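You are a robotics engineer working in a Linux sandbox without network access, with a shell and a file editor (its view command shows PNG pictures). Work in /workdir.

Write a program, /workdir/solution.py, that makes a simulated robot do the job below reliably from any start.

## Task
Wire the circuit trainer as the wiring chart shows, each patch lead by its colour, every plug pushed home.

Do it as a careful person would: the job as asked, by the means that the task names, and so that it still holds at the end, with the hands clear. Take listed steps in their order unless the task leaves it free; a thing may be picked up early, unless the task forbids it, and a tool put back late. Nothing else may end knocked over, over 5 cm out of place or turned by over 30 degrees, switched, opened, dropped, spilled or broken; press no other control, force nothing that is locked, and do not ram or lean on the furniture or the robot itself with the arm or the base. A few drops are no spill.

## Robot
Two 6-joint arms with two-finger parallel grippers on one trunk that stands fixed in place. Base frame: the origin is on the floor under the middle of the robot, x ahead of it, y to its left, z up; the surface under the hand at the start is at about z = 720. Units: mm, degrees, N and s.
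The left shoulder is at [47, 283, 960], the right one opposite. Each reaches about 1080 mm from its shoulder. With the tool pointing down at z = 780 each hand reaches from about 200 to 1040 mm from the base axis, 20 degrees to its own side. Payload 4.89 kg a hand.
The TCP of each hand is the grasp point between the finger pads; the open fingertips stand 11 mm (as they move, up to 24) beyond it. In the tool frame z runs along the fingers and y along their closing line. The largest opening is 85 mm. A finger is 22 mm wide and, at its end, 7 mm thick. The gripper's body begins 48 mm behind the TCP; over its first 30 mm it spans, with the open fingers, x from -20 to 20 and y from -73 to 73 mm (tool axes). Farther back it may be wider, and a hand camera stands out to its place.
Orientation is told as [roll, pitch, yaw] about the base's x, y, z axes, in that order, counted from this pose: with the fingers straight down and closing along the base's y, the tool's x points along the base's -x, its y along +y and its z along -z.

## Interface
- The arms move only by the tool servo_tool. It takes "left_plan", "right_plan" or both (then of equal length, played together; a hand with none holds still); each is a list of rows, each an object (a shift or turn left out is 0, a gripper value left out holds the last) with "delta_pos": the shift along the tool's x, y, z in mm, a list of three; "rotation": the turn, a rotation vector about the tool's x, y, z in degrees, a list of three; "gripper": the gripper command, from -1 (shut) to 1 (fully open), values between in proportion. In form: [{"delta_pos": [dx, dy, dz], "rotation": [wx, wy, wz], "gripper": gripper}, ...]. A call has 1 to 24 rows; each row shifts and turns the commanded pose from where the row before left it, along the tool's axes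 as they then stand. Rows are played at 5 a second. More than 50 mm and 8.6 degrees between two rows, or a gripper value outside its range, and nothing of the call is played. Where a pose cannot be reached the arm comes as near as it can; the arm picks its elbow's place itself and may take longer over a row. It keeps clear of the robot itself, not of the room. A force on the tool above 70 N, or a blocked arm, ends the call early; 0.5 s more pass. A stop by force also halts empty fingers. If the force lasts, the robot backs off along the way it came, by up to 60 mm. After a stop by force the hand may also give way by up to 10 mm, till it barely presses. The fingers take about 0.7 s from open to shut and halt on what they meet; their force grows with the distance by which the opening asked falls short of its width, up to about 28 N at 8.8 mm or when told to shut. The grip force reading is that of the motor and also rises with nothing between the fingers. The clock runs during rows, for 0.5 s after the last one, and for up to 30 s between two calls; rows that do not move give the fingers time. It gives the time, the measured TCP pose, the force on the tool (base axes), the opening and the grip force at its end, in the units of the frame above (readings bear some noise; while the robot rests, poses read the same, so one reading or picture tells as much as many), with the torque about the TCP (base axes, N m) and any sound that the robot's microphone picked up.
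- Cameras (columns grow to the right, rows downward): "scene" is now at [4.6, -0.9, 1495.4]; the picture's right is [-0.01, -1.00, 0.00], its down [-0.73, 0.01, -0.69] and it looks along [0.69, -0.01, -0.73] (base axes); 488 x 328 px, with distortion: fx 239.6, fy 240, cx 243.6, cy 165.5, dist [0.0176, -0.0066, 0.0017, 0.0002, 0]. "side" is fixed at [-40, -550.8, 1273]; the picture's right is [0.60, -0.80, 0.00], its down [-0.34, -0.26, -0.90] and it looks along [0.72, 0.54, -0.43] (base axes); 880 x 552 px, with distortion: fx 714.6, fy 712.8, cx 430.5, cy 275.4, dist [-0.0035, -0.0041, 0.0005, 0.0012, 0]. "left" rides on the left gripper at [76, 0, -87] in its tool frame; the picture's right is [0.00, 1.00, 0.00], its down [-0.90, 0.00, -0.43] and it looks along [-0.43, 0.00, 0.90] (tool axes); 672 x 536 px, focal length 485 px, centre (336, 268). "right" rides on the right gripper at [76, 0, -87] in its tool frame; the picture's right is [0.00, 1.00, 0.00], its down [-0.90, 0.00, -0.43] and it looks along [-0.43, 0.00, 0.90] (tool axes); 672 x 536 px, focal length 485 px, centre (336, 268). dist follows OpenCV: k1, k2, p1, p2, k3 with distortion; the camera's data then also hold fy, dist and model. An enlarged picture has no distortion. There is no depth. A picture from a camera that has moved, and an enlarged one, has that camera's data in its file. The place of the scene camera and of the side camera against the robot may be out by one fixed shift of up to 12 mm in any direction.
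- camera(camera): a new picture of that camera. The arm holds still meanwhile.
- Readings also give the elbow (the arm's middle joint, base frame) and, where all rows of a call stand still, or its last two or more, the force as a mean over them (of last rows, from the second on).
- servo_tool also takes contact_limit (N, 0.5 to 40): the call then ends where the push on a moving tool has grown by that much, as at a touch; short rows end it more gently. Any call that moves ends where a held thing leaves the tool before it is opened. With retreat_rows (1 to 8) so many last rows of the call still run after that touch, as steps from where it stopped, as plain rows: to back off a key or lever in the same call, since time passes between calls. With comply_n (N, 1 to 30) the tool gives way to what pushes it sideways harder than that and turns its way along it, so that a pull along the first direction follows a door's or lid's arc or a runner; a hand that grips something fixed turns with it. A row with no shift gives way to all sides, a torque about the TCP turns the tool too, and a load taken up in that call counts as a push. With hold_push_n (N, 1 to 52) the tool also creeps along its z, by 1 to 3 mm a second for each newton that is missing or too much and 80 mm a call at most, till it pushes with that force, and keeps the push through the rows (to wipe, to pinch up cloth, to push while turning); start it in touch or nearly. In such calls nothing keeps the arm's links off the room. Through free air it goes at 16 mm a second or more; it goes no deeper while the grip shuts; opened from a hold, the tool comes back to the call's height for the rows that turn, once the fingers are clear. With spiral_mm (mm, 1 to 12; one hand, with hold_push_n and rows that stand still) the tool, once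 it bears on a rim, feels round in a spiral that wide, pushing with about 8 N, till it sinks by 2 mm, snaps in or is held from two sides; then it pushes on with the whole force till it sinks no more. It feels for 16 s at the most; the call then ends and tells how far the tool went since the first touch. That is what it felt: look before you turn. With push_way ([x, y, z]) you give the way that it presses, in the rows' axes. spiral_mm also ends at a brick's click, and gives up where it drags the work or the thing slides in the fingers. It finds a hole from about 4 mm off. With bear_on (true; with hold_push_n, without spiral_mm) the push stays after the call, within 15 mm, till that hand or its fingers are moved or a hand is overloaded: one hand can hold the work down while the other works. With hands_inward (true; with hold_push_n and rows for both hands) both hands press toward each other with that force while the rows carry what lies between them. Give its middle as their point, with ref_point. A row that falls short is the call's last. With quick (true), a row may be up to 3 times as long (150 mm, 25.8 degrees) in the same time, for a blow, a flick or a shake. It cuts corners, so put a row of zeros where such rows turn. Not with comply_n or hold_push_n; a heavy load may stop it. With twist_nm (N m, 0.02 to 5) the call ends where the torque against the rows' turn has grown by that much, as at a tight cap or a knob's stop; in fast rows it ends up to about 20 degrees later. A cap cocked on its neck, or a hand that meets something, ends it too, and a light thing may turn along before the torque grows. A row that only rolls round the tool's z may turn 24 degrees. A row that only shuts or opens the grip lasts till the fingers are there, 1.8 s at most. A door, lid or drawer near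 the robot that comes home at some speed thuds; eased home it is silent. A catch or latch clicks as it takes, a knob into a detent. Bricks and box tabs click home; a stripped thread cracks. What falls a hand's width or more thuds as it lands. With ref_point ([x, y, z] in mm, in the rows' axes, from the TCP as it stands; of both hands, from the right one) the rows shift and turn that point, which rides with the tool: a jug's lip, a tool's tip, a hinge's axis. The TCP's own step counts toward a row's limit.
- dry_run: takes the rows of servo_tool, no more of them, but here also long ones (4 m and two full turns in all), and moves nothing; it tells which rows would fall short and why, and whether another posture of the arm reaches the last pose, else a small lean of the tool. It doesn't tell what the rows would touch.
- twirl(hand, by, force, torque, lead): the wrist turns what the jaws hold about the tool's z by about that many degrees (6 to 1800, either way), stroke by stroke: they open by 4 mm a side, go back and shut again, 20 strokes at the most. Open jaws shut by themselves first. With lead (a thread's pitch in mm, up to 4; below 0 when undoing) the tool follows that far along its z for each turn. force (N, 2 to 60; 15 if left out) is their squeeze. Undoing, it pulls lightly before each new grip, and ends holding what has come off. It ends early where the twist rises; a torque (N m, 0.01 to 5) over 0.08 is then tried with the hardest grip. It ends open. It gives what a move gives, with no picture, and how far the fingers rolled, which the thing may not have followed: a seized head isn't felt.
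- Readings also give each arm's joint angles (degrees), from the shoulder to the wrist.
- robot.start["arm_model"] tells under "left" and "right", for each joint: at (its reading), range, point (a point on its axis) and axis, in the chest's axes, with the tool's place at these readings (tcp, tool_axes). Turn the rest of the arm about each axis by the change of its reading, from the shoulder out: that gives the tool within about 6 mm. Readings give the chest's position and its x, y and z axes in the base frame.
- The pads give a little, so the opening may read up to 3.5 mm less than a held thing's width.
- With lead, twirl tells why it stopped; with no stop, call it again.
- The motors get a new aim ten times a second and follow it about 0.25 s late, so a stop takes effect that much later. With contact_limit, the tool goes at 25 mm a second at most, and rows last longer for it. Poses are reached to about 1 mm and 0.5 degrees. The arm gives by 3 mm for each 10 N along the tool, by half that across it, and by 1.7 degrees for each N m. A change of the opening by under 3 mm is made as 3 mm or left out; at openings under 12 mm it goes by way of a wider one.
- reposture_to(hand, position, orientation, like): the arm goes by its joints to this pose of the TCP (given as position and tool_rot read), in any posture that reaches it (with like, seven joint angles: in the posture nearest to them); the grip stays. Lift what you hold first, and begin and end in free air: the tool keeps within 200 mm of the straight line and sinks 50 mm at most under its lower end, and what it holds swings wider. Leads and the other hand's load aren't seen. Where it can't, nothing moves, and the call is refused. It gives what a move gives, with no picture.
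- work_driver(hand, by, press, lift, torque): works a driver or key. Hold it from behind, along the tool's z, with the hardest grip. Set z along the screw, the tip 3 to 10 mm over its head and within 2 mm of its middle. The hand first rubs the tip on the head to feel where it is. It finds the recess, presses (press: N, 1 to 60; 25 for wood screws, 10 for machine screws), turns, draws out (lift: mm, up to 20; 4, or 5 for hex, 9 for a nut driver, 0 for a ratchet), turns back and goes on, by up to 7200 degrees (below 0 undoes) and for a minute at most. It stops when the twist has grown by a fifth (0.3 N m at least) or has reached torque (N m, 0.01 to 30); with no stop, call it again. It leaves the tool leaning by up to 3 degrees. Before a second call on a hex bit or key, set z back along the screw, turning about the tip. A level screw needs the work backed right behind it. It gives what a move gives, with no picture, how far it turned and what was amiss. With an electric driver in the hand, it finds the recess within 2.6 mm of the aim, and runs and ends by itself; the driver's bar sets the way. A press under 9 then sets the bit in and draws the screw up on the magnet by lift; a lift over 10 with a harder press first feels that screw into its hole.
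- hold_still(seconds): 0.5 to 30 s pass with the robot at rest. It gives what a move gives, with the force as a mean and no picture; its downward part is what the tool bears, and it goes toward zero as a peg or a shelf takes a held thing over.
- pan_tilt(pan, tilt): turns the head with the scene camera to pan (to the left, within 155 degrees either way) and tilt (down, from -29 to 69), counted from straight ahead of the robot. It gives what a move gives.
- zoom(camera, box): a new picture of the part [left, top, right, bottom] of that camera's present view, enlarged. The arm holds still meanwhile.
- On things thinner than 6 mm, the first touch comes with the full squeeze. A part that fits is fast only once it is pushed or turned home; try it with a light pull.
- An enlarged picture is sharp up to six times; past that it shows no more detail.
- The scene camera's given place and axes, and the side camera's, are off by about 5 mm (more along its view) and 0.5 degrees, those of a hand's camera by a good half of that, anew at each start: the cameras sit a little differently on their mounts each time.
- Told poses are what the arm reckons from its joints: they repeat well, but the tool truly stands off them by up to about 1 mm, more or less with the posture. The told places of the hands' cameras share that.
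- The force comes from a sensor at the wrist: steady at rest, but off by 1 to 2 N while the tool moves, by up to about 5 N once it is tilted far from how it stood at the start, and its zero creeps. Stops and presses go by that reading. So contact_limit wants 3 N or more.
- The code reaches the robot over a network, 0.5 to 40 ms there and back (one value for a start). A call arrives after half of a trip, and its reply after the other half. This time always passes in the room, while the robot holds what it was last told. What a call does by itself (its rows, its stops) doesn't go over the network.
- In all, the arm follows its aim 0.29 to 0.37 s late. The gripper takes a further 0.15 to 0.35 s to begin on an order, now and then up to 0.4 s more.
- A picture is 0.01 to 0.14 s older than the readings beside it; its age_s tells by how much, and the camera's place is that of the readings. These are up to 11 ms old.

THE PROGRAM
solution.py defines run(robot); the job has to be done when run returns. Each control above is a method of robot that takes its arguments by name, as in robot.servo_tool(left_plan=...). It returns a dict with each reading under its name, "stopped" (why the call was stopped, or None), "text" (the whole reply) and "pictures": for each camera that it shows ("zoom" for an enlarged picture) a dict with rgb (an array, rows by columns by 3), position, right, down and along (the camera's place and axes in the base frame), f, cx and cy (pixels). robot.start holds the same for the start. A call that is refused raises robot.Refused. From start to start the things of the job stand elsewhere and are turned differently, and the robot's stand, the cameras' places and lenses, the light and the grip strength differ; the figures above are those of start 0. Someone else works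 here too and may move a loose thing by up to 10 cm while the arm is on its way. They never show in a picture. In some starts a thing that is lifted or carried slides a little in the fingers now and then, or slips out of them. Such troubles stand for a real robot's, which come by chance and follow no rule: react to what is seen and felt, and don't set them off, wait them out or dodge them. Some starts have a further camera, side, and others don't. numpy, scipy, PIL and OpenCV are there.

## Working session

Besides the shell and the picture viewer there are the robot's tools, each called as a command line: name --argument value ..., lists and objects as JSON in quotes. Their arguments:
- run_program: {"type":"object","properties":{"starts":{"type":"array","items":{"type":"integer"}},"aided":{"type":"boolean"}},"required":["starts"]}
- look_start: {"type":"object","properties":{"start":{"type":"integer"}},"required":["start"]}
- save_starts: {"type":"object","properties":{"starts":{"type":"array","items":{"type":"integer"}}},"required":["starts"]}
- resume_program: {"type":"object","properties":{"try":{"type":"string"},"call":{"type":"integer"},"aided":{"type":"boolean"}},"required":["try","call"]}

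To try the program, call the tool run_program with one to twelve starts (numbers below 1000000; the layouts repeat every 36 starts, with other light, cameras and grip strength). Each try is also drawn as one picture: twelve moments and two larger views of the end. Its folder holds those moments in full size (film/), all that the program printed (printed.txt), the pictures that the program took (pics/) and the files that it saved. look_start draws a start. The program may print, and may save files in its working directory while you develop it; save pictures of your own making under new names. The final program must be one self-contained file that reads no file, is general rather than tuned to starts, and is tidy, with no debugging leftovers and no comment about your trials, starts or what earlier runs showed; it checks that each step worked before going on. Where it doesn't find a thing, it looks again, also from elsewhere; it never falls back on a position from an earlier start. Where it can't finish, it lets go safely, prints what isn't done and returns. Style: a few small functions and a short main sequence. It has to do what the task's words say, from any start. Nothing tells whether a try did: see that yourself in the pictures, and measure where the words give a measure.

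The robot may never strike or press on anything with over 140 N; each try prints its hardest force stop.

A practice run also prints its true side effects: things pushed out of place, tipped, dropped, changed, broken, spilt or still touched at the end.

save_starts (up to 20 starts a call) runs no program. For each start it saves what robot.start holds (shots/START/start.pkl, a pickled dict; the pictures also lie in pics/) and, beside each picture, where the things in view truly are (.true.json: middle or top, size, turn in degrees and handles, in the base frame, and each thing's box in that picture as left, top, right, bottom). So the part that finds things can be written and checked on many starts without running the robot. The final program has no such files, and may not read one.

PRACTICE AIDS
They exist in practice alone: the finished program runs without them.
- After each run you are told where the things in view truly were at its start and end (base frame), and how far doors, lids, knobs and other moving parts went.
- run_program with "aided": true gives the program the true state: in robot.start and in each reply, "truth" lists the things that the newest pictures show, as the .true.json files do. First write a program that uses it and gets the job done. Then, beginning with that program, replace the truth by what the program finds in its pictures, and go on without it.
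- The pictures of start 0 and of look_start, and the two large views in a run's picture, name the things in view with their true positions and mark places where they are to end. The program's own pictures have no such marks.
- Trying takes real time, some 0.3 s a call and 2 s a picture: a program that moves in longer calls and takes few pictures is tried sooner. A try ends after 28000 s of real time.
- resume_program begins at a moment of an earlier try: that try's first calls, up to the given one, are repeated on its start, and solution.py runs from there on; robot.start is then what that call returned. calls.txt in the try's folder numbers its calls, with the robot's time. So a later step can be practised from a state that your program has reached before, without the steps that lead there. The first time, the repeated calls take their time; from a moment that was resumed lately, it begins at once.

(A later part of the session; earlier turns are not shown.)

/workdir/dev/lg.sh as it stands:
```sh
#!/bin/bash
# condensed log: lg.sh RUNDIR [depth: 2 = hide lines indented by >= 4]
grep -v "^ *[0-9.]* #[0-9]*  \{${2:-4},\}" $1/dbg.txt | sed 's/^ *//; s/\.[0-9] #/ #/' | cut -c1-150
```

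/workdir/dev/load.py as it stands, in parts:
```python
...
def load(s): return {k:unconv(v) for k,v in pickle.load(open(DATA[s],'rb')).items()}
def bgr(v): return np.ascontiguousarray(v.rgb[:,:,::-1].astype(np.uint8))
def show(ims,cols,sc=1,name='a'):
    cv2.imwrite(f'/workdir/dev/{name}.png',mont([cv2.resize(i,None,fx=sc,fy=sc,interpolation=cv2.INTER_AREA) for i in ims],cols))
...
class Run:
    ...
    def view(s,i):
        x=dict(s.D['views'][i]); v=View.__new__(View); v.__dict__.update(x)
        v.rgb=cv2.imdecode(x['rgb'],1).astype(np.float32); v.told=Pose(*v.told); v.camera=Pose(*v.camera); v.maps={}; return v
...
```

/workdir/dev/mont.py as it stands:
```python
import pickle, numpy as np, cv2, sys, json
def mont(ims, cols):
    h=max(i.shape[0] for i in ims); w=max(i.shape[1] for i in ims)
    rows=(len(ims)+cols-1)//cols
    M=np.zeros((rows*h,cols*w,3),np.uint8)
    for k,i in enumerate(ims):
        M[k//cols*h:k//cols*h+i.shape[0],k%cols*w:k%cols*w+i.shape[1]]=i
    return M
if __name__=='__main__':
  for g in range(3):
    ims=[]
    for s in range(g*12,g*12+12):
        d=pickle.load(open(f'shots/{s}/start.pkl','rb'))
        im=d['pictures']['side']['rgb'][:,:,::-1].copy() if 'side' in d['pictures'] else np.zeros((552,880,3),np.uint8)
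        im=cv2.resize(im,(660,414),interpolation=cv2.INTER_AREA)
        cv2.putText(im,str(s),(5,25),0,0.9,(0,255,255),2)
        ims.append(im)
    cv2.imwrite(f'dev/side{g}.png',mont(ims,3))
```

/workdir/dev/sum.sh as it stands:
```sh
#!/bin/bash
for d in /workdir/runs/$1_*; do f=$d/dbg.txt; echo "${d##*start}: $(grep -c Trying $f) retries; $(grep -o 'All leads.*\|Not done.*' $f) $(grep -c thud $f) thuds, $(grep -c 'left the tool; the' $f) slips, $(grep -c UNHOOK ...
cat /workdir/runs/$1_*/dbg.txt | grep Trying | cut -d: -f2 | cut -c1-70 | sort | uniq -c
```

run_program --starts '[101,102,103,105,106,109,110,111,112,114,117,134]'

```text
start 101: the program ran to its end; ended at 1532 s after 931 calls; force stops 0; side effects: none; picture: runs/043_start101/film.png
truly, at the start (base frame, mm): red patch lead middle [486.0, 337.0, 732.0]; red patch plug middle [583.0, 393.0, 726.0], turned 66.0 degrees; red patch plug middle [570.0, 281.0, 757.0], turned -91.0 degrees; black patch lead middle [543.0, 213.0, 749.0]; black patch plug middle [623.0, 252.0, 735.0], turned -22.0 degrees; black patch plug middle [628.0, 162.0, 734.0], turned 16.0 degrees; yellow patch lead middle [564.0, -191.0, 762.0]; yellow patch plug middle [608.0, -213.0, 735.0], turned -91.0 degrees; yellow patch plug middle [597.0, -246.0, 735.0], turned 175.0 degrees; blue patch lead middle [514.0, -358.0, 742.0]; blue patch plug middle [564.0, -298.0, 757.0], turned -91.0 degrees; blue patch plug middle [603.0, -387.0, 726.0], turned -99.0 degrees; circuit trainer middle [512.0, -8.0, 778.0], turned -91.0 degrees; wiring chart middle [790.0, -38.0, 853.0], turned -90.0 degrees; trainer kit board middle [457.0, -7.0, 733.0], turned -91.0 degrees
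truly, at the end (base frame, mm): red patch lead middle [419.0, 106.0, 780.0]; red patch plug middle [496.0, 117.0, 783.0], turned -130.0 degrees; red patch plug middle [495.0, 47.0, 783.0], turned -77.0 degrees; black patch lead middle [478.0, 8.0, 785.0]; black patch plug middle [451.0, 48.0, 783.0], turned -114.0 degrees; black patch plug middle [494.0, -68.0, 783.0], turned -55.0 degrees; yellow patch lead middle [457.0, -141.0, 784.0]; yellow patch plug middle [493.0, -133.0, 783.0], turned -165.0 degrees; yellow patch plug middle [450.0, -67.0, 783.0], turned -80.0 degrees; blue patch lead middle [443.0, -53.0, 783.0]; blue patch plug middle [449.0, -132.0, 783.0], turned -91.0 degrees; blue patch plug middle [452.0, 118.0, 783.0], turned -27.0 degrees

start 102: the program ran to its end; ended at 1344 s after 851 calls; force stops 0; side effects: none; picture: runs/043_start102/film.png
truly, at the start (base frame, mm): red patch lead middle [557.0, 383.0, 731.0]; red patch plug middle [606.0, 384.0, 730.0], turned 61.0 degrees; red patch plug middle [573.0, 290.0, 757.0], turned -90.0 degrees; black patch lead middle [649.0, 213.0, 734.0]; black patch plug middle [613.0, 223.0, 735.0], turned 21.0 degrees; black patch plug middle [650.0, 142.0, 728.0], turned 0.0 degrees; yellow patch lead middle [544.0, -240.0, 742.0]; yellow patch plug middle [573.0, -195.0, 757.0], turned -90.0 degrees; yellow patch plug middle [603.0, -236.0, 735.0], turned 15.0 degrees; blue patch lead middle [509.0, -293.0, 756.0]; blue patch plug middle [618.0, -305.0, 735.0], turned 4.0 degrees; blue patch plug middle [573.0, -335.0, 757.0], turned -90.0 degrees; circuit trainer middle [518.0, 0.0, 778.0], turned -90.0 degrees; trainer kit board middle [463.0, 0.0, 733.0], turned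 -90.0 degrees; wiring chart middle [809.0, 5.0, 853.0], turned -89.0 degrees
truly, at the end (base frame, mm): red patch lead middle [503.0, 135.0, 767.0]; red patch plug middle [500.0, 125.0, 783.0], turned -163.0 degrees; red patch plug middle [500.0, 55.0, 783.0], turned -54.0 degrees; black patch lead middle [510.0, 45.0, 784.0]; black patch plug middle [500.0, -60.0, 783.0], turned 164.0 degrees; black patch plug middle [456.0, 55.0, 783.0], turned -44.0 degrees; yellow patch lead middle [452.0, -84.0, 801.0]; yellow patch plug middle [500.0, -125.0, 783.0], turned -33.0 degrees; yellow patch plug middle [456.0, -60.0, 783.0], turned 108.0 degrees; blue patch lead middle [420.0, -28.0, 793.0]; blue patch plug middle [456.0, 125.0, 783.0], turned -99.0 degrees; blue patch plug middle [456.0, -125.0, 783.0], turned -83.0 degrees

start 103: the program ran to its end; ended at 1264 s after 781 calls; force stops 1, the hardest at 70 N; side effects: none; picture: runs/043_start103/film.png
truly, at the start (base frame, mm): red patch lead middle [512.0, 351.0, 735.0]; red patch plug middle [592.0, 411.0, 735.0], turned 12.0 degrees; red patch plug middle [623.0, 340.0, 757.0], turned -90.0 degrees; black patch lead middle [604.0, 268.0, 747.0]; black patch plug middle [691.0, 306.0, 728.0], turned -12.0 degrees; black patch plug middle [688.0, 255.0, 730.0], turned -55.0 degrees; yellow patch lead middle [524.0, -168.0, 737.0]; yellow patch plug middle [623.0, -145.0, 757.0], turned -90.0 degrees; yellow patch plug middle [623.0, -190.0, 757.0], turned -90.0 degrees; blue patch lead middle [572.0, -277.0, 738.0]; blue patch plug middle [660.0, -248.0, 735.0], turned -57.0 degrees; blue patch plug middle [662.0, -353.0, 726.0], turned -34.0 degrees; circuit trainer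 middle [568.0, 50.0, 778.0], turned -90.0 degrees; trainer kit board middle [513.0, 50.0, 733.0], turned -90.0 degrees; wiring chart middle [842.0, 77.0, 853.0], turned -88.0 degrees
truly, at the end (base frame, mm): red patch lead middle [536.0, 150.0, 790.0]; red patch plug middle [550.0, 105.0, 783.0], turned 108.0 degrees; red patch plug middle [550.0, 175.0, 783.0], turned -32.0 degrees; black patch lead middle [528.0, 110.0, 778.0]; black patch plug middle [506.0, 105.0, 783.0], turned -104.0 degrees; black patch plug middle [550.0, -10.0, 783.0], turned -151.0 degrees; yellow patch lead middle [451.0, -72.0, 768.0]; yellow patch plug middle [550.0, -75.0, 783.0], turned -144.0 degrees; yellow patch plug middle [506.0, -10.0, 783.0], turned -82.0 degrees; blue patch lead middle [538.0, 19.0, 793.0]; blue patch plug middle [506.0, 175.0, 783.0], turned 99.0 degrees; blue patch plug middle [506.0, -75.0, 783.0], turned -80.0 degrees

start 105: the program ran to its end; ended at 1099 s after 647 calls; force stops 0; side effects: none; picture: runs/043_start105/film.png
truly, at the start (base frame, mm): red patch lead middle [543.0, 273.0, 737.0]; red patch plug middle [642.0, 289.0, 757.0], turned -94.0 degrees; red patch plug middle [639.0, 244.0, 757.0], turned -94.0 degrees; black patch lead middle [623.0, 151.0, 740.0]; black patch plug middle [722.0, 148.0, 726.0], turned -16.0 degrees; black patch plug middle [690.0, 66.0, 733.0], turned 5.0 degrees; yellow patch lead middle [542.0, -294.0, 742.0]; yellow patch plug middle [608.0, -240.0, 757.0], turned -94.0 degrees; yellow patch plug middle [649.0, -284.0, 736.0], turned -9.0 degrees; blue patch lead middle [536.0, -427.0, 731.0]; blue patch plug middle [602.0, -335.0, 757.0], turned -94.0 degrees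; blue patch plug middle [592.0, -452.0, 726.0], turned 126.0 degrees; circuit trainer middle [566.0, -42.0, 778.0], turned -94.0 degrees
truly, at the end (base frame, mm): red patch lead middle [479.0, 71.0, 767.0]; red patch plug middle [556.0, 84.0, 783.0], turned -143.0 degrees; red patch plug middle [552.0, 14.0, 783.0], turned -72.0 degrees; black patch lead middle [495.0, 22.0, 777.0]; black patch plug middle [508.0, 17.0, 783.0], turned -85.0 degrees; yellow patch lead middle [525.0, -180.0, 767.0]; yellow patch plug middle [540.0, -165.0, 783.0], turned -30.0 degrees; yellow patch plug middle [501.0, -98.0, 783.0], turned -168.0 degrees; blue patch lead middle [435.0, -39.0, 759.0]; blue patch plug middle [512.0, 87.0, 783.0], turned -49.0 degrees; blue patch plug middle [496.0, -163.0, 783.0], turned -83.0 degrees

start 106: the program ran to its end; ended at 1535 s after 930 calls; force stops 0; side effects: none; picture: runs/043_start106/film.png
truly, at the start (base frame, mm): red patch lead middle [627.0, 272.0, 735.0]; red patch plug middle [706.0, 330.0, 735.0], turned 71.0 degrees; red patch plug middle [724.0, 249.0, 757.0], turned -92.0 degrees; black patch lead middle [862.0, 224.0, 744.0]; black patch plug middle [773.0, 195.0, 735.0], turned -166.0 degrees; black patch plug middle [810.0, 141.0, 726.0], turned -167.0 degrees; yellow patch lead middle [657.0, -226.0, 763.0]; yellow patch plug middle [765.0, -242.0, 735.0], turned 47.0 degrees; yellow patch plug middle [708.0, -281.0, 757.0], turned -91.0 degrees; blue patch lead middle [803.0, -380.0, 733.0]; blue patch plug middle [737.0, -312.0, 735.0], turned -22.0 degrees; blue patch plug middle [684.0, -414.0, 734.0], turned -65.0 degrees; circuit trainer middle [660.0, -39.0, 778.0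], turned -92.0 degrees; trainer kit board middle [605.0, -38.0, 733.0], turned -92.0 degrees; wiring chart middle [929.0, 1.0, 853.0], turned -91.0 degrees
truly, at the end (base frame, mm): red patch lead middle [590.0, 54.0, 790.0]; red patch plug middle [644.0, 16.0, 783.0], turned -106.0 degrees; red patch plug middle [646.0, 86.0, 783.0], turned -166.0 degrees; black patch lead middle [536.0, -18.0, 764.0]; black patch plug middle [600.0, 18.0, 783.0], turned -60.0 degrees; black patch plug middle [641.0, -99.0, 783.0], turned -133.0 degrees; yellow patch lead middle [578.0, -119.0, 780.0]; yellow patch plug middle [639.0, -164.0, 783.0], turned -151.0 degrees; yellow patch plug middle [597.0, -97.0, 783.0], turned -84.0 degrees; blue patch lead middle [618.0, -36.0, 784.0]; blue patch plug middle [602.0, 88.0, 783.0], turned -103.0 degrees; blue patch plug middle [595.0, -162.0, 783.0], turned -113.0 degrees

start 109: the program ran to its end; ended at 1616 s after 991 calls; force stops 0; side effects: none; picture: runs/043_start109/film.png
truly, at the start (base frame, mm): red patch lead middle [637.0, 312.0, 760.0]; red patch plug middle [589.0, 407.0, 726.0], turned 104.0 degrees; red patch plug middle [653.0, 314.0, 735.0], turned -22.0 degrees; black patch lead middle [645.0, 266.0, 772.0]; black patch plug middle [682.0, 241.0, 735.0], turned 26.0 degrees; black patch plug middle [690.0, 191.0, 729.0], turned 12.0 degrees; yellow patch lead middle [521.0, -202.0, 737.0]; yellow patch plug middle [620.0, -180.0, 757.0], turned -91.0 degrees; yellow patch plug middle [619.0, -225.0, 757.0], turned -91.0 degrees; blue patch lead middle [565.0, -280.0, 743.0]; blue patch plug middle [671.0, -265.0, 735.0], turned -24.0 degrees; blue patch plug middle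 [624.0, -369.0, 729.0], turned -123.0 degrees; wiring chart middle [828.0, -7.0, 853.0], turned -87.0 degrees; circuit trainer middle [566.0, 15.0, 778.0], turned -91.0 degrees; trainer kit board middle [511.0, 16.0, 733.0], turned -91.0 degrees
truly, at the end (base frame, mm): red patch lead middle [507.0, 110.0, 778.0]; red patch plug middle [550.0, 140.0, 783.0], turned -144.0 degrees; red patch plug middle [549.0, 71.0, 783.0], turned -56.0 degrees; black patch lead middle [559.0, 37.0, 781.0]; black patch plug middle [505.0, 71.0, 783.0], turned 142.0 degrees; black patch plug middle [548.0, -45.0, 783.0], turned 38.0 degrees; yellow patch lead middle [451.0, -106.0, 769.0]; yellow patch plug middle [547.0, -110.0, 783.0], turned -148.0 degrees; yellow patch plug middle [504.0, -44.0, 783.0], turned -86.0 degrees; blue patch lead middle [521.0, -15.0, 794.0]; blue patch plug middle [506.0, 141.0, 783.0], turned -91.0 degrees; blue patch plug middle [504.0, -109.0, 783.0], turned -90.0 degrees

start 110: the program ran to its end; ended at 1580 s after 1047 calls; force stops 0; side effects: none; picture: runs/043_start110/film.png
truly, at the start (base frame, mm): red patch lead middle [485.0, 279.0, 735.0]; red patch plug middle [574.0, 357.0, 726.0], turned 54.0 degrees; red patch plug middle [573.0, 240.0, 757.0], turned -90.0 degrees; black patch lead middle [546.0, 189.0, 752.0]; black patch plug middle [649.0, 205.0, 726.0], turned 46.0 degrees; black patch plug middle [618.0, 153.0, 735.0], turned 12.0 degrees; yellow patch lead middle [499.0, -246.0, 736.0]; yellow patch plug middle [609.0, -245.0, 735.0], turned -56.0 degrees; yellow patch plug middle [573.0, -290.0, 757.0], turned -90.0 degrees; blue patch lead middle [531.0, -412.0, 733.0]; blue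 patch plug middle [573.0, -340.0, 757.0], turned -90.0 degrees; blue patch plug middle [597.0, -471.0, 726.0], turned 18.0 degrees; circuit trainer middle [518.0, -50.0, 778.0], turned -90.0 degrees; trainer kit board middle [463.0, -50.0, 733.0], turned -90.0 degrees; wiring chart middle [757.0, -60.0, 853.0], turned -90.0 degrees
truly, at the end (base frame, mm): red patch lead middle [437.0, 63.0, 777.0]; red patch plug middle [500.0, 75.0, 783.0], turned -164.0 degrees; red patch plug middle [500.0, 5.0, 783.0], turned -59.0 degrees; black patch lead middle [484.0, -45.0, 785.0]; black patch plug middle [500.0, -110.0, 783.0], turned 52.0 degrees; black patch plug middle [456.0, 5.0, 783.0], turned -114.0 degrees; yellow patch lead middle [476.0, -186.0, 779.0]; yellow patch plug middle [500.0, -175.0, 783.0], turned -116.0 degrees; yellow patch plug middle [456.0, -110.0, 783.0], turned -82.0 degrees; blue patch lead middle [453.0, -66.0, 782.0]; blue patch plug middle [456.0, 75.0, 783.0], turned -115.0 degrees; blue patch plug middle [457.0, -175.0, 783.0], turned -102.0 degrees

start 111: the program ran to its end; ended at 2504 s after 1477 calls; force stops 0; side effects: none; picture: runs/043_start111/film.png
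truly, at the start (base frame, mm): red patch lead middle [640.0, 424.0, 739.0]; red patch plug middle [749.0, 461.0, 735.0], turned 0.0 degrees; red patch plug middle [723.0, 390.0, 757.0], turned -90.0 degrees; black patch lead middle [749.0, 348.0, 743.0]; black patch plug middle [816.0, 376.0, 728.0], turned 138.0 degrees; black patch plug middle [756.0, 363.0, 735.0], turned 31.0 degrees; yellow patch lead middle [624.0, -118.0, 737.0]; yellow patch plug middle [723.0, -95.0, 757.0], turned -90.0 degrees; yellow patch plug middle [723.0, -140.0, 757.0], turned -90.0 degrees; blue patch lead middle [641.0, -231.0, 737.0]; blue patch plug middle [723.0, -190.0, 757.0], turned -90.0 degrees; blue patch plug middle [690.0, -286.0, 729.0], turned -77.0 degrees; circuit trainer middle [668.0, 100.0, 778.0], turned -90.0 degrees; wiring chart middle [958.0, 64.0, 853.0], turned -85.0 degrees; trainer kit board middle [613.0, 100.0, 733.0], turned -90.0 degrees
truly, at the end (base frame, mm): red patch lead middle [493.0, 124.0, 784.0]; red patch plug middle [556.0, 183.0, 783.0], turned -93.0 degrees; red patch plug middle [581.0, 117.0, 783.0], turned -16.0 degrees; black patch lead middle [598.0, 67.0, 787.0]; black patch plug middle [539.0, 102.0, 783.0], turned -55.0 degrees; black patch plug middle [621.0, 9.0, 783.0], turned -108.0 degrees; yellow patch lead middle [545.0, -78.0, 762.0]; yellow patch plug middle [643.0, -51.0, 783.0], turned -112.0 degrees; yellow patch plug middle [579.0, -6.0, 783.0], turned -73.0 degrees; blue patch lead middle [512.0, 42.0, 770.0]; blue patch plug middle [515.0, 167.0, 784.0], turned -75.0 degrees; blue patch plug middle [602.0, -67.0, 783.0], turned -98.0 degrees

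start 112: the program ran to its end; ended at 1300 s after 791 calls; force stops 0; side effects: none; picture: runs/043_start112/film.png
truly, at the start (base frame, mm): red patch lead middle [625.0, 262.0, 737.0]; red patch plug middle [723.0, 285.0, 757.0], turned -90.0 degrees; red patch plug middle [723.0, 240.0, 757.0], turned -90.0 degrees; black patch lead middle [760.0, 172.0, 757.0]; black patch plug middle [789.0, 174.0, 728.0], turned 24.0 degrees; black patch plug middle [808.0, 124.0, 726.0], turned 43.0 degrees; yellow patch lead middle [668.0, -274.0, 741.0]; yellow patch plug middle [723.0, -245.0, 757.0], turned -90.0 degrees; yellow patch plug middle [769.0, -263.0, 735.0], turned -66.0 degrees; blue patch lead middle [697.0, -362.0, 740.0]; blue patch plug middle [758.0, -323.0, 735.0], turned -10.0 degrees; blue patch plug middle [712.0, -462.0, 726.0], turned 15.0 degrees; circuit trainer middle [668.0, -50.0, 778.0], turned -90.0 degrees; trainer kit board middle [613.0, -50.0, 733.0], turned -90.0 degrees
truly, at the end (base frame, mm): red patch lead middle [530.0, 27.0, 781.0]; red patch plug middle [606.0, 70.0, 783.0], turned -127.0 degrees; red patch plug middle [616.0, 1.0, 783.0], turned -63.0 degrees; black patch lead middle [591.0, 21.0, 781.0]; black patch plug middle [634.0, -113.0, 783.0], turned 179.0 degrees; black patch plug middle [573.0, -6.0, 783.0], turned -97.0 degrees; yellow patch lead middle [641.0, -204.0, 768.0]; yellow patch plug middle [644.0, -177.0, 783.0], turned -13.0 degrees; yellow patch plug middle [591.0, -119.0, 783.0], turned -70.0 degrees; blue patch lead middle [543.0, -71.0, 779.0]; blue patch plug middle [562.0, 63.0, 783.0], turned 64.0 degrees; blue patch plug middle [601.0, -184.0, 783.0],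 turned -66.0 degrees

start 114: the program ran to its end; ended at 1355 s after 826 calls; force stops 0; side effects: none; picture: runs/043_start114/film.png
truly, at the start (base frame, mm): red patch lead middle [532.0, 381.0, 735.0]; red patch plug middle [634.0, 447.0, 726.0], turned 9.0 degrees; red patch plug middle [623.0, 340.0, 757.0], turned -90.0 degrees; black patch lead middle [642.0, 275.0, 742.0]; black patch plug middle [673.0, 305.0, 735.0], turned 39.0 degrees; black patch plug middle [700.0, 227.0, 729.0], turned 57.0 degrees; yellow patch lead middle [524.0, -168.0, 737.0]; yellow patch plug middle [623.0, -145.0, 757.0], turned -90.0 degrees; yellow patch plug middle [623.0, -190.0, 757.0], turned -90.0 degrees; blue patch lead middle [603.0, -273.0, 751.0]; blue patch plug middle [670.0, -208.0, 735.0], turned 120.0 degrees; blue patch plug middle [667.0, -277.0, 735.0], turned -168.0 degrees; circuit trainer middle [568.0, 50.0, 778.0], turned -90.0 degrees; trainer kit board middle [513.0, 50.0, 733.0], turned -90.0 degrees; wiring chart middle [859.0, 101.0, 853.0], turned -96.0 degrees
truly, at the end (base frame, mm): red patch lead middle [479.0, 168.0, 779.0]; red patch plug middle [550.0, 175.0, 783.0], turned -162.0 degrees; red patch plug middle [551.0, 105.0, 783.0], turned -80.0 degrees; black patch lead middle [558.0, 64.0, 786.0]; black patch plug middle [506.0, 105.0, 783.0], turned 60.0 degrees; yellow patch lead middle [450.0, -67.0, 766.0]; yellow patch plug middle [551.0, -75.0, 783.0], turned -141.0 degrees; yellow patch plug middle [507.0, -10.0, 783.0], turned -91.0 degrees; blue patch lead middle [538.0, 62.0, 798.0]; blue patch plug middle [506.0, -75.0, 783.0], turned -149.0 degrees; blue patch plug middle [507.0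, 175.0, 783.0], turned -108.0 degrees

start 117: the program ran to its end; ended at 1127 s after 677 calls; force stops 0; side effects: none; picture: runs/043_start117/film.png
truly, at the start (base frame, mm): red patch lead middle [667.0, 431.0, 733.0]; red patch plug middle [692.0, 424.0, 735.0], turned -15.0 degrees; red patch plug middle [724.0, 348.0, 757.0], turned -90.0 degrees; black patch lead middle [711.0, 295.0, 756.0]; black patch plug middle [772.0, 323.0, 735.0], turned 62.0 degrees; black patch plug middle [781.0, 244.0, 735.0], turned -74.0 degrees; yellow patch lead middle [620.0, -156.0, 738.0]; yellow patch plug middle [720.0, -137.0, 757.0], turned -90.0 degrees; yellow patch plug middle [719.0, -181.0, 757.0], turned -96.0 degrees; blue patch lead middle [628.0, -267.0, 738.0]; blue patch plug middle [663.0, -188.0, 735.0], turned 164.0 degrees; blue patch plug middle [726.0, -326.0, 730.0], turned -98.0 degrees; circuit trainer middle [666.0, 59.0, 778.0], turned -90.0 degrees; trainer kit board middle [611.0, 59.0, 733.0], turned -90.0 degrees; wiring chart middle [934.0, 38.0, 853.0], turned -92.0 degrees
truly, at the end (base frame, mm): red patch lead middle [692.0, 198.0, 780.0]; red patch plug middle [649.0, 114.0, 783.0], turned 173.0 degrees; red patch plug middle [650.0, 184.0, 783.0], turned -159.0 degrees; black patch lead middle [621.0, 146.0, 792.0]; black patch plug middle [605.0, 115.0, 783.0], turned -154.0 degrees; black patch plug middle [648.0, -1.0, 783.0], turned -168.0 degrees; yellow patch lead middle [551.0, -58.0, 769.0]; yellow patch plug middle [647.0, -66.0, 783.0], turned -150.0 degrees; yellow patch plug middle [604.0, 0.0, 783.0], turned -95.0 degrees; blue patch lead middle [553.0, 57.0, 788.0]; blue patch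 plug middle [606.0, 185.0, 783.0], turned -69.0 degrees; blue patch plug middle [603.0, -65.0, 783.0], turned -101.0 degrees

start 134: the program ran to its end; ended at 1489 s after 914 calls; force stops 0; side effects: none; picture: runs/043_start134/film.png
truly, at the start (base frame, mm): red patch lead middle [468.0, 295.0, 735.0]; red patch plug middle [550.0, 354.0, 735.0], turned 7.0 degrees; red patch plug middle [580.0, 276.0, 757.0], turned -92.0 degrees; black patch lead middle [703.0, 172.0, 766.0]; black patch plug middle [623.0, 215.0, 735.0], turned -27.0 degrees; black patch plug middle [643.0, 135.0, 730.0], turned 5.0 degrees; yellow patch lead middle [531.0, -248.0, 752.0]; yellow patch plug middle [602.0, -213.0, 735.0], turned 42.0 degrees; yellow patch plug middle [603.0, -257.0, 735.0], turned -88.0 degrees; blue patch lead middle [450.0, -343.0, 734.0]; blue patch plug middle [558.0, -304.0, 757.0], turned -92.0 degrees; blue patch plug middle [481.0, -462.0, 726.0], turned -139.0 degrees; wiring chart middle [796.0, 12.0, 853.0], turned -91.0 degrees; circuit trainer middle [514.0, -12.0, 778.0], turned -92.0 degrees; trainer kit board middle [459.0, -10.0, 733.0], turned -92.0 degrees
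truly, at the end (base frame, mm): red patch lead middle [530.0, 130.0, 786.0]; red patch plug middle [499.0, 44.0, 783.0], turned 126.0 degrees; red patch plug middle [501.0, 114.0, 783.0], turned -164.0 degrees; black patch lead middle [475.0, 36.0, 780.0]; black patch plug middle [494.0, -71.0, 783.0], turned 35.0 degrees; black patch plug middle [455.0, 46.0, 783.0], turned -117.0 degrees; yellow patch lead middle [429.0, -72.0, 776.0]; yellow patch plug middle [450.0, -69.0, 783.0], turned -76.0 degrees; yellow patch plug middle [492.0, -136.0, 783.0], turned 171.0 degrees; blue patch lead middle [458.0, -21.0, 786.0]; blue patch plug middle [457.0, 116.0, 783.0], turned -100.0 degrees; blue patch plug middle [448.0, -134.0, 783.0], turned -76.0 degrees
```

```bash
cd /workdir; dev/sum.sh 043; dev/lg.sh runs/043_start111 | grep -v " e[0-9]* \(red\|blue\|yellow\|black\) v" | cut -c1-130 | head -70
```

```text
101: 2 retries; All leads are wired. 0 thuds, 0 slips, 0 unhooks, 7 laid; ; pecks 2 1 1 1 1 2 1 1 
102: 2 retries; All leads are wired. 1 thuds, 0 slips, 0 unhooks, 6 laid; ; pecks 2 1 1 3 1 1 1 2 
103: 0 retries; All leads are wired. 0 thuds, 0 slips, 0 unhooks, 2 laid; ; pecks 1 1 1 1 1 1 1 14 
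105: 0 retries; All leads are wired. 0 thuds, 0 slips, 0 unhooks, 1 laid; ; pecks 1 1 1 1 1 1 1 1 
106: 1 retries; All leads are wired. 0 thuds, 0 slips, 0 unhooks, 6 laid; ; pecks 1 1 1 2 1 2 1 1 
109: 2 retries; All leads are wired. 0 thuds, 0 slips, 0 unhooks, 4 laid; ; pecks 1 1 1 28 1 1 1 2 2 2 
110: 1 retries; All leads are wired. 0 thuds, 0 slips, 0 unhooks, 2 laid; ; pecks 1 1 2 1 1 1 1 1 
111: 13 retries; All leads are wired. 0 thuds, 2 slips, 1 unhooks, 6 laid; slid -51,-28,20; pecks 1 2 2 1 1 1 2 1 
112: 0 retries; All leads are wired. 0 thuds, 0 slips, 0 unhooks, 4 laid; slid -25,-0,9; pecks 1 1 1 3 1 2 3 1 
114: 1 retries; All leads are wired. 0 thuds, 0 slips, 0 unhooks, 3 laid; ; pecks 1 2 1 1 1 1 1 1 
117: 0 retries; All leads are wired. 0 thuds, 0 slips, 0 unhooks, 1 laid; ; pecks 1 1 1 1 1 1 1 1 
134: 1 retries; All leads are wired. 0 thuds, 2 slips, 0 unhooks, 5 laid; ; pecks 1 2 3 1 10 2 1 1 
      1  no loose yellow plug could be found and reached
      2  the fingers did not close on the plug
      1  the left hand did not arrive (out of reach)
      1  the left hand did not arrive (stopped in row 2 (left hand)
      1  the left hand was stopped in row 5 (left hand)
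      1  the pin did not find socket 13
      4  the pin did not find socket A2
      1  the pin did not find socket L
      1  the plug did not go home in socket 95
      1  the plug did not go home in socket N
      1  the plug is not where it was seen
      1  the right hand did not arrive (stopped in row 3 (right hand)
      7  the trainer is not where it was
62 #56 e0 PANEL v14 home    
80 #71 e14 PLAN l black 144,269,-43 -> 96 lean 45 cost 5.3/2.8 tilt 34
133 #92   set in 96 pecks 1 at 0.5 -0.6 depth 13.4 boot -10,-3,-0
166 #114 e19 PANEL v24 home 96   cov L:4 
178 #127 e32 PLAN l black 80,265,-35 -> None slack 33 cost 12.1/4.1 tilt 17
209 #138   laid at -39,216,1 tilt 11
226 #155 e38 PLAN l black -47,232,-38 -> 13 lean 44 cost 4.7/3.5 tilt 44
244 #163   STOP stopped in row 5 (left hand): the held thing left the tool; the commanded pose is now the measured o
244 #163 Trying again: the left hand was stopped in row 5 (left hand): the held thing left the tool; the commanded pose is now the
266 #179 e40 PANEL v37 home 96    
277 #192 e53 PLAN l black -49,231,-37 -> 13 lean -59 cost 7.5/5.9 tilt 28
332 #215   set in 13 pecks 2 at -0.7 -0.2 depth 14.7 boot -6,8,-0
369 #239 e58 PANEL v47 home 13 96    
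382 #252 e71 PLAN l red 80,367,-37 -> L lean 29 cost 2.3/1.3 tilt 61
436 #273   set in L pecks 2 at 0.3 0.2 depth 8.6 boot -4,9,-0
466 #295 e76 PANEL v57 home 13 96 L    
479 #308 e89 PLAN l red 54,289,-10 -> 95 lean 14 cost 0.9/0.8 tilt 14
524 #328   set in 95 pecks 1 at 1.7 0.6 depth 10.2 boot -7,-7,-0
554 #350 e94 PANEL v67 home 13 95 96 L   cov N:55 
581 #377 e109 PLAN r yellow 56,-239,-10 -> 14 lean 0 cost 0.7/0.7 tilt 1
632 #397   set in 14 pecks 1 at 0.0 -0.5 depth 13.3 boot -10,1,-0
666 #420 e114 PANEL v81 home 13 14 95 96 L   cov N:42 
679 #433 e125 PLAN r yellow 55,-194,-10 -> A1 lean 29 cost 1.4/0.8 tilt 29
718 #451   set in A1 pecks 1 at 2.7 -0.2 depth 9.0 boot -5,8,0
749 #473 e130 PANEL v91 home 13 14 95 96 A1 L   cov N:45 
749 #473 e139 SWEEP N
784 #492 Trying again: the trainer is not where it was
784 #492 e141 SWEEP N
821 #511 Trying again: the trainer is not where it was
821 #511 e143 SWEEP N
857 #530 Trying again: the trainer is not where it was
871 #543 e147 PLAN r blue 26,-392,-45 -> A2 lean 29 cost 2.4/1.7 tilt 65
1074 #655   laid at -124,-261,-19 tilt 58
1080 #658 Trying again: the pin did not find socket A2
1097 #673 Trying again: the trainer is not where it was
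1120 #696 e157 PLAN r blue 56,-290,-10 -> A2 lean 0 cost 0.8/0.7 tilt 0
1315 #805   laid at -49,-350,-14 tilt 58
1321 #808 Trying again: the pin did not find socket A2
1339 #823 Trying again: the trainer is not where it was
1352 #836 e165 PLAN r blue -44,-338,-37 -> A2 lean 29 cost 2.1/1.7 tilt 59
1545 #945   laid at -39,-292,-19 tilt 58
1551 #948 Trying again: the pin did not find socket A2
1568 #963 Trying again: the trainer is not where it was
1581 #976 e173 PLAN r blue -44,-270,-38 -> A2 lean 29 cost 2.4/2.0 tilt 60
1774 #1084   laid at -64,-352,-19 tilt 58
1780 #1087 Trying again: the pin did not find socket A2
1798 #1102 Trying again: the trainer is not where it was
1811 #1115 e181 PLAN r blue -64,-330,-37 -> A2 lean 29 cost 2.2/1.8 tilt 59
2000 #1225   UNHOOK at -172,-39,14 F -3,0,0 anchor -135,-248,-37
2052 #1235 Trying again: the right hand did not arrive (stopped in row 3 (right hand): the force on the tool changed by as much as
2075 #1252 e186 PANEL v156 home 13 14 95 96 A1 L   cov N:28 slid -52,-28,20
2088 #1265 e197 PLAN r blue -22,-220,-31 -> A2 lean 59 cost 5.1/4.5 tilt 56
2132 #1287   set in A2 pecks 2 at 0.0 0.0 depth 10.1 boot -10,3,-0
2166 #1310 e202 PANEL v166 home 13 14 95 96 A1 A2 L   cov N:34 slid -51,-28,20
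2187 #1333 e215 PLAN r blue -164,-69,-36 -> None slack 79 cost 13.7/5.7 tilt 28
2230 #1347   laid at -97,-347,-12 tilt 28
2248 #1364 e219 PLAN r blue -105,-310,-37 -> N lean 29 cost 3.5/3.1 tilt 60
2297 #1382   set in N pecks 1 at 1.1 -0.5 depth 9.6 boot -10,-1,0
2331 #1406 e224 PANEL v183 home 13 14 95 96 A1 A2 L N    slid -51,-28,20
2497 #1475 e233 PANEL v187 home 13 14 95 96 A1 A2 L N    slid -51,-28,20
2504 #1477 All leads are wired.
2504 #1477 real 3804 cpu 110
```

```bash
cd /workdir; dev/lg.sh runs/043_start112 | grep -v " e[0-9]* \(red\|blue\|yellow\|black\) v" | cut -c1-130 | head -40
```

```text
59 #56 e0 PANEL v14 home    
85 #81 e16 PLAN l black 136,178,-46 -> 96 lean 59 cost 9.5/7.0 tilt 29
132 #99   set in 96 pecks 1 at 1.0 -0.5 depth 14.4 boot -9,5,-0
163 #121 e21 PANEL v27 home 96    
174 #134 e34 PLAN l black 120,214,-46 -> None slack 86 cost 14.0/6.0 tilt 12
211 #146   laid at -186,211,8 tilt 11
227 #163 e40 PLAN l black -157,186,-38 -> 13 lean 45 cost 5.1/4.2 tilt 45
271 #181   set in 13 pecks 1 at 1.6 0.1 depth 8.6 boot -6,8,-0
301 #204 e45 PANEL v41 home 13 96   cov 95:16 
301 #204 e54 SWEEP 95
336 #223 e55 PANEL v45 home 13 96   cov 95:8 
336 #223 e64 SWEEP 95
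370 #242 e65 PANEL v49 home 13 96   cov 95:6 
370 #242 e74 SWEEP 95
404 #261 e75 PANEL v53 home 13 96   cov 95:2 
416 #274 e88 PLAN l red 56,335,-11 -> L lean 0 cost 2.0/0.7 tilt 0
466 #296   set in L pecks 1 at 1.9 -0.3 depth 10.0 boot 3,9,0
495 #319 e93 PANEL v63 home 13 96 L   cov 95:3 
507 #332 e106 PLAN l red 56,289,-11 -> 95 lean 0 cost 0.9/0.7 tilt 0
566 #360   set in 95 pecks 3 at 1.4 -0.7 depth 10.4 boot -9,-5,0
601 #385 e111 PANEL v73 home 13 95 96 L   cov N:39 
626 #412 e126 PLAN r yellow 54,-196,-10 -> A1 lean 15 cost 1.5/0.8 tilt 14
667 #432   set in A1 pecks 1 at 0.3 -0.4 depth 9.9 boot -5,-9,0
694 #454 e131 PANEL v87 home 13 95 96 A1 L   cov N:49 
705 #467 e142 PLAN r yellow 108,-211,-37 -> None lean 75 cost 10.3/2.3 tilt 32
738 #479   laid at -42,-337,-12 tilt 33
753 #496 e147 PLAN r yellow -72,-342,-37 -> 14 lean 44 cost 4.8/3.7 tilt 45
802 #516   set in 14 pecks 2 at -0.1 -0.4 depth 9.0 boot -10,-1,0
831 #538 e152 PANEL v102 home 13 14 95 96 A1 L   cov A2:1 cov N:43 
831 #538 e161 SWEEP N
865 #557 e162 PANEL v106 home 13 14 95 96 A1 L   cov A2:2 slid -25,-1,9
877 #570 e173 PLAN r blue 40,-406,-46 -> A2 lean 45 cost 4.1/2.5 tilt 41
930 #593   set in A2 pecks 3 at 1.2 -0.2 depth 7.2 boot -10,-1,-0
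962 #615 e178 PANEL v116 home 13 14 95 96 A1 A2 L    slid -25,-1,9
974 #628 e189 PLAN r blue 81,-246,-35 -> None slack 69 cost 16.3/8.3 tilt 21
1009 #641   laid at -74,-276,-11 tilt 21
1026 #658 e193 PLAN r blue -117,-255,-36 -> None lean 90 cost 11.3/0.8 tilt 2
1054 #669   laid at -126,-321,-16 tilt 0
1072 #686 e198 PLAN r blue -119,-319,-36 -> N lean 45 cost 4.1/2.7 tilt 48
1121 #703   set in N pecks 1 at 0.7 -0.1 depth 10.1 boot 7,-7,0
```

```bash
cd /workdir; grep -n "e139 SWEEP" -A8 runs/043_start111/dbg.txt | cut -c1-130;  grep -n "e161 SWEEP" -A4 runs/043_start112/dbg.txt | cut -c1-130; sed -n 473,494p runs/043_start111/calls.txt | tr '\n' ';'; python - <<'E'
exec(open('/workdir/dev/load.py').read())
ims=[]
for name,ids in (('043_start111',(91,92,95,96)),('043_start112',(102,103,106,107))):
    R=Run(name)
    for i in ids: ims.append(cv2.rotate(bgr(R.view(i)),cv2.ROTATE_180))
show(ims,4,0.7)
E
```

```text
134: 749.3 #473 e139 SWEEP N
135- 753.5 #474       force [-1.5 -0.7  1. ] z 168.2 w 0.0
136- 777.6 #482     drift [ 1.4 -0.2  1. ]
137- 784.8 #492 Trying again: the trainer is not where it was
138- 784.8 #492 e141 SWEEP N
139- 789.6 #493       force [-0.9 -0.8 -0.4] z 168.2 w 0.0
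140- 821.3 #511 Trying again: the trainer is not where it was
141- 821.3 #511 e143 SWEEP N
142- 826.1 #512       force [-1.5 -0.3  0.3] z 167.5 w 0.0
152: 831.4 #538 e161 SWEEP N
153- 835.3 #539       force [ 1.4  0.6 -0.3] z 197.7 w 0.0
154- 865.5 #557       stand L fill 1.00 s0.84 [ 0.5 -0.2 -1.1]
155- 865.5 #557       stand 95 fill 1.00 s0.88 [ 0.1 -0.2 -1.6]
156- 865.5 #557       stand 13 fill 0.98 s0.93 [ 0.2  0.7 -1.8]
473 749.3 s camera;474 753.5 s servo_tool;475 753.6 s dry_run;476 763.3 s servo_tool;477 766.8 s servo_tool;478 770.0 s servo_tool;479 773.5 s servo_tool;480 775.4 s servo_tool;481 775.5 s dry_run;482 777.6 s servo_tool;483 777.6 s camera;484 777.7 s dry_run;485 779.6 s servo_tool;486 779.6 s camera;487 779.7 s dry_run;488 782.4 s servo_tool;489 782.5 s camera;490 782.5 s dry_run;491 784.8 s servo_tool;492 784.9 s camera;493 789.6 s servo_tool;494 789.7 s dry_run;
```

View /workdir/dev/a.png

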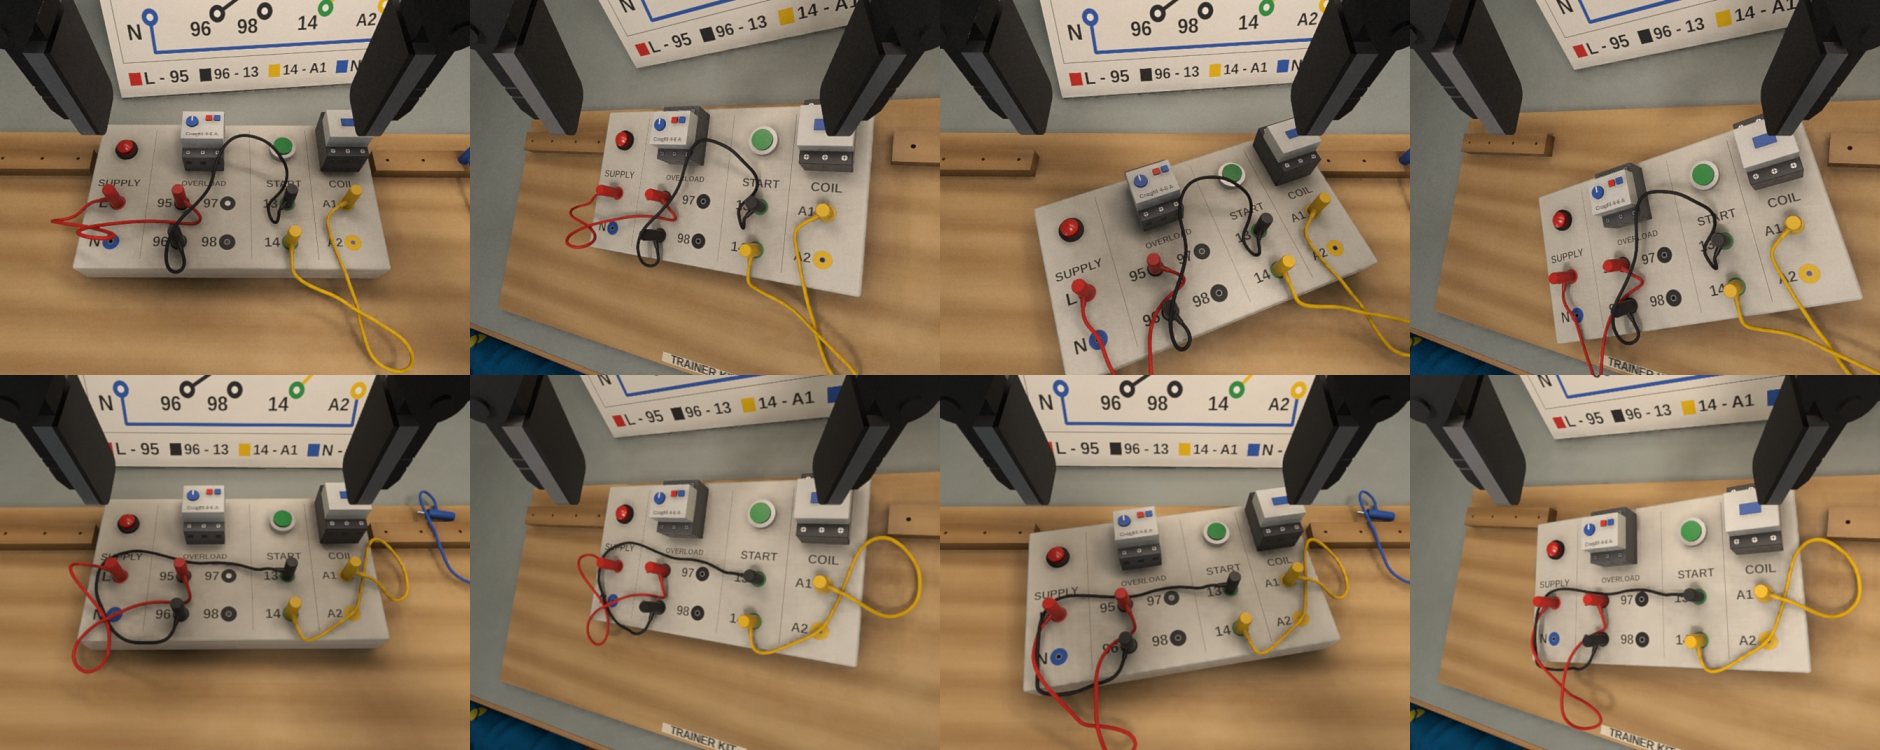

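```bash
cd /workdir; for s in 109 110 102 101 106 134 114; do echo == $s; dev/lg.sh runs/043_start$s 5 | grep -v " e[0-9]* \(red\|blue\|yellow\|black\) v[0-9+]* @[-0-9,]* *$" | grep -B4 -A2 "Trying\|thud" | grep -v drift | cut -c1-125; done
```

```text
== 109
568 #382 e110 PLAN l red -29,295,-32 -> 95 lean 29 cost 5.3/4.2 tilt 39
577 #386     look e111 v84 [-1.9 -0.8 -1. ] ang 3 s0.57 
605 #398     look e112 v85 [-0.1 -0.3 -0.1] ang 0 s0.50 
749 #484   set in 95 pecks 28 at -2.3 0.8 depth 6.5 boot -9,-5,-0
766 #492 Trying again: the plug did not go home in socket 95
779 #506 e115 PANEL v86 home 13 96 L    
--
1229 #805     look e207 v148 [0.2 0.3 0.2] ang 0 s0.96 
1265 #816     look e208 v149 [-0.2 -0.2  0. ] ang 0 s0.73 
1283 #824   set in N pecks 2 at -0.7 -0.3 depth 18.0 boot 5,9,-0
1302 #832 Trying again: the plug did not go home in socket N
1315 #846 e211 PANEL v150 home 13 14 95 96 A1 A2 L    
1331 #860 e220 blue v154+4 @-62,125 -56,115,12 pin 5,-8,-4 s0.74 
== 110
884 #631 Trying again: no loose yellow plug could be found and reached
894 #643 e172 PANEL v152 home 13 14 95 96 L   cov A2:19 
894 #643 e181 SWEEP A2
== 102
142 #110 e21 black v26+4 @-108,292 -102,300,-37 pin 8,5,-0 s0.70  | 51,168,-3 pin 9,-3,-3 s0.33 
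152 #120 e23 black v26+7 @-26,234 -102,300,-37 pin 8,5,-0 s0.68  | 99,246,58 pin -2,0,-10 s0.58 
152 #121 e25 PLAN l black 99,246,58 -> 96 lean 0 cost 2.5/0.7 tilt 13
163 #125     look e26 v33 [-0. -0. -0.] ang 0 s0.09 
163 #125 Trying again: the plug is not where it was seen
175 #138 e27 PANEL v34 home    
--
344 #254 e67 PLAN l black -35,244,-30 -> None lean 150 cost 17.4/6.9 tilt 33
354 #259     look e68 v60 [0.8 0.5 0.5] ang 2 s0.75 
361 #263     dry: left hand would fall short: row 21 (row 21: the arm would meet the robot's body; short by 11.0 mm and 0.0 d
380 #271   laid at -62,257,-7 tilt 58
389 #277   heard : thud
389 #277 Trying again: the left hand did not arrive (out of reach)
398 #289 e70 PANEL v61 home 96    
== 101
525 #337 e92 PANEL v66 home 13 95 96 L    
548 #363 e104 blue v74+4 @62,-288 55,-289,-10 pin 0,0,-10 s0.88  | 102,-378,-46 pin -10,2,0 s0.81 
548 #363 e105 yellow v74+4 @62,-288 88,-243,-37 pin 1,10,-0 s0.86  | 106,-203,-37 pin -10,-0,0 s0.83 
548 #364 e107 PLAN r yellow 106,-203,-37 -> None slack 20 cost 15.1/7.1 tilt 29
563 #370 Trying again: the fingers did not close on the plug
582 #385 e108 PANEL v78 home 13 95 96 L    
--
1135 #724   set in A2 pecks 1 at 0.6 0.0 depth 12.5 boot -10,-0,0
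1166 #746 e200 PANEL v142 home 13 14 95 96 A1 A2 L    
1177 #758 e209 blue v146+4 @67,-323 45,-381,-46 pin -9,4,0 s0.87 
1177 #759 e211 PLAN r blue 45,-381,-46 -> None slack 10 cost 12.9/4.9 tilt 53
1192 #765 Trying again: the fingers did not close on the plug
1212 #780 e212 PANEL v150 home 13 14 95 96 A1 A2 L    
== 106
413 #269     look e67 v55 [0.4 0.2 5.6] ang 2 s0.25 
565 #365   laid at -139,226,-12 tilt 57
571 #368 Trying again: the pin did not find socket L
587 #383 e70 PANEL v56 home 13 96    
== 134
178 #136 e32 black v31+4 @77,202 88,228,-36 pin -6,8,-1 s0.62 
178 #137 e34 PLAN l black 88,228,-36 -> 13 lean 59 cost 6.3/4.5 tilt 27
185 #141     look e35 v35 [-0.3 -0.1 -0.1] ang 0 s0.78 
214 #151   STOP stopped in row 2 (left hand): the held thing left the tool; the commanded pose is now the measured o
214 #151 Trying again: the left hand did not arrive (stopped in row 2 (left hand): the held thing left the tool; the commande
225 #164 e36 PANEL v36 home  PROUD 96  
262 #183 e45 PANEL v40 home 96    
== 114
236 #173 e43 PLAN l black -119,246,-31 -> 13 lean 29 cost 2.2/1.2 tilt 41
244 #177     look e44 v43 [-0.6  0.6 -0.1] ang 1 s0.97 
273 #187     look e45 v44 [-0.2 -0.  -0.3] ang 0 s0.39 
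425 #283   laid at -169,-112,-15 tilt 57
431 #286 Trying again: the pin did not find socket 13
447 #301 e48 PANEL v45 home  PROUD 96  
```

```bash
cd /workdir; dev/lg.sh runs/043_start110 | awk '$1>640 && $1<1200' | cut -c1-125; sed -n '/#271 /,/#289 /p' runs/043_start102/dbg.txt | cut -c1-200; sed -n 271,280p runs/043_start102/calls.txt | tr '\n' ';'
```

```text
674 #411   set in 14 pecks 1 at 1.1 -0.1 depth 10.1 boot -10,-1,0
705 #433 e129 PANEL v84 home 13 14 95 96 L   cov A2:18 
717 #445 e138 yellow v88+4 @98,-191 96,-189,-38 pin -8,-6,0 s0.86 
726 #454 e140 yellow v88+7 @96,-189 96,-189,-38 pin -8,-6,0 s0.88 
737 #466 e142 yellow v95+4 @130,-110 96,-189,-38 pin -8,-6,0 s0.91 
745 #475 e144 yellow v95+7 @96,-189 96,-189,-38 pin -8,-6,0 s0.90 
756 #487 e146 yellow v102+4 @60,-290 96,-189,-38 pin -8,-6,0 s0.87 
765 #496 e148 yellow v102+7 @96,-189 96,-189,-38 pin -8,-6,0 s0.84 
776 #508 e150 yellow v109+4 @200,-340 97,-189,-37 pin -8,-6,0 s0.90 
785 #517 e152 yellow v109+7 @97,-189 96,-189,-37 pin -8,-6,0 s0.88 
796 #529 e154 yellow v116+4 @-120,-260 
809 #543 e156 yellow v120+4 @-79,-1 
822 #557 e158 yellow v124+4 @20,-480 
835 #571 e160 yellow v128+4 @132,108 
844 #583 e162 yellow v132+4 @-279,0 
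854 #595 e164 yellow v136+4 @63,288 
863 #607 e166 yellow v140+4 @-117,259 
875 #619 e168 yellow v144+4 @203,337 
884 #631 e170 yellow v148+4 @24,478 
884 #631 Trying again: no loose yellow plug could be found and reached
894 #643 e172 PANEL v152 home 13 14 95 96 L   cov A2:19 
894 #643 e181 SWEEP A2
928 #662 e182 PANEL v156 home 13 14 95 96 L   cov A2:10 
928 #662 e191 SWEEP A2
963 #681 e192 PANEL v160 home 13 14 95 96 L   cov A2:14 
963 #681 e201 SWEEP A2
997 #700 e202 PANEL v164 home 13 14 95 96 L   cov A2:11 
1012 #714 e211 blue v168+4 @69,-358 82,-427,-47 pin -3,9,-0 s0.90  | 56,-290,-10 pin -0,0,-10 s0.80 
1012 #715 e213 PLAN r blue 82,-427,-47 -> A2 lean 29 cost 2.7/1.9 tilt 60
1066 #735   set in A2 pecks 1 at 0.8 -0.4 depth 14.5 boot -10,0,0
1097 #757 e218 PANEL v174 home 13 14 95 96 A2 L    
1109 #769 e227 blue v178+4 @56,-290 54,-287,-10 pin 1,-1,-10 s0.88 
1109 #770 e229 PLAN r blue 54,-287,-10 -> N lean 29 cost 1.4/0.7 tilt 24
1166 #792   set in N pecks 1 at 1.4 -0.1 depth 10.8 boot -9,5,0
1199 #815 e234 PANEL v184 home 13 14 95 96 A2 L N    
 380.4 #271   laid at -62,257,-7 tilt 58
 389.7 #277   heard : thud
 389.7 #277 Trying again: the left hand did not arrive (out of reach)
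 398.2 #289       stand 96 fill 1.00 s0.57 [ 0.7  0.5 -2.3]
271 380.4 s servo_tool;272 381.6 s servo_tool;273 382.4 s servo_tool;274 385.1 s servo_tool;275 386.5 s servo_tool;276 386.5 s dry_run;277 389.7 s servo_tool;278 389.8 s dry_run;279 392.2 s servo_tool;280 392.2 s camera;
```

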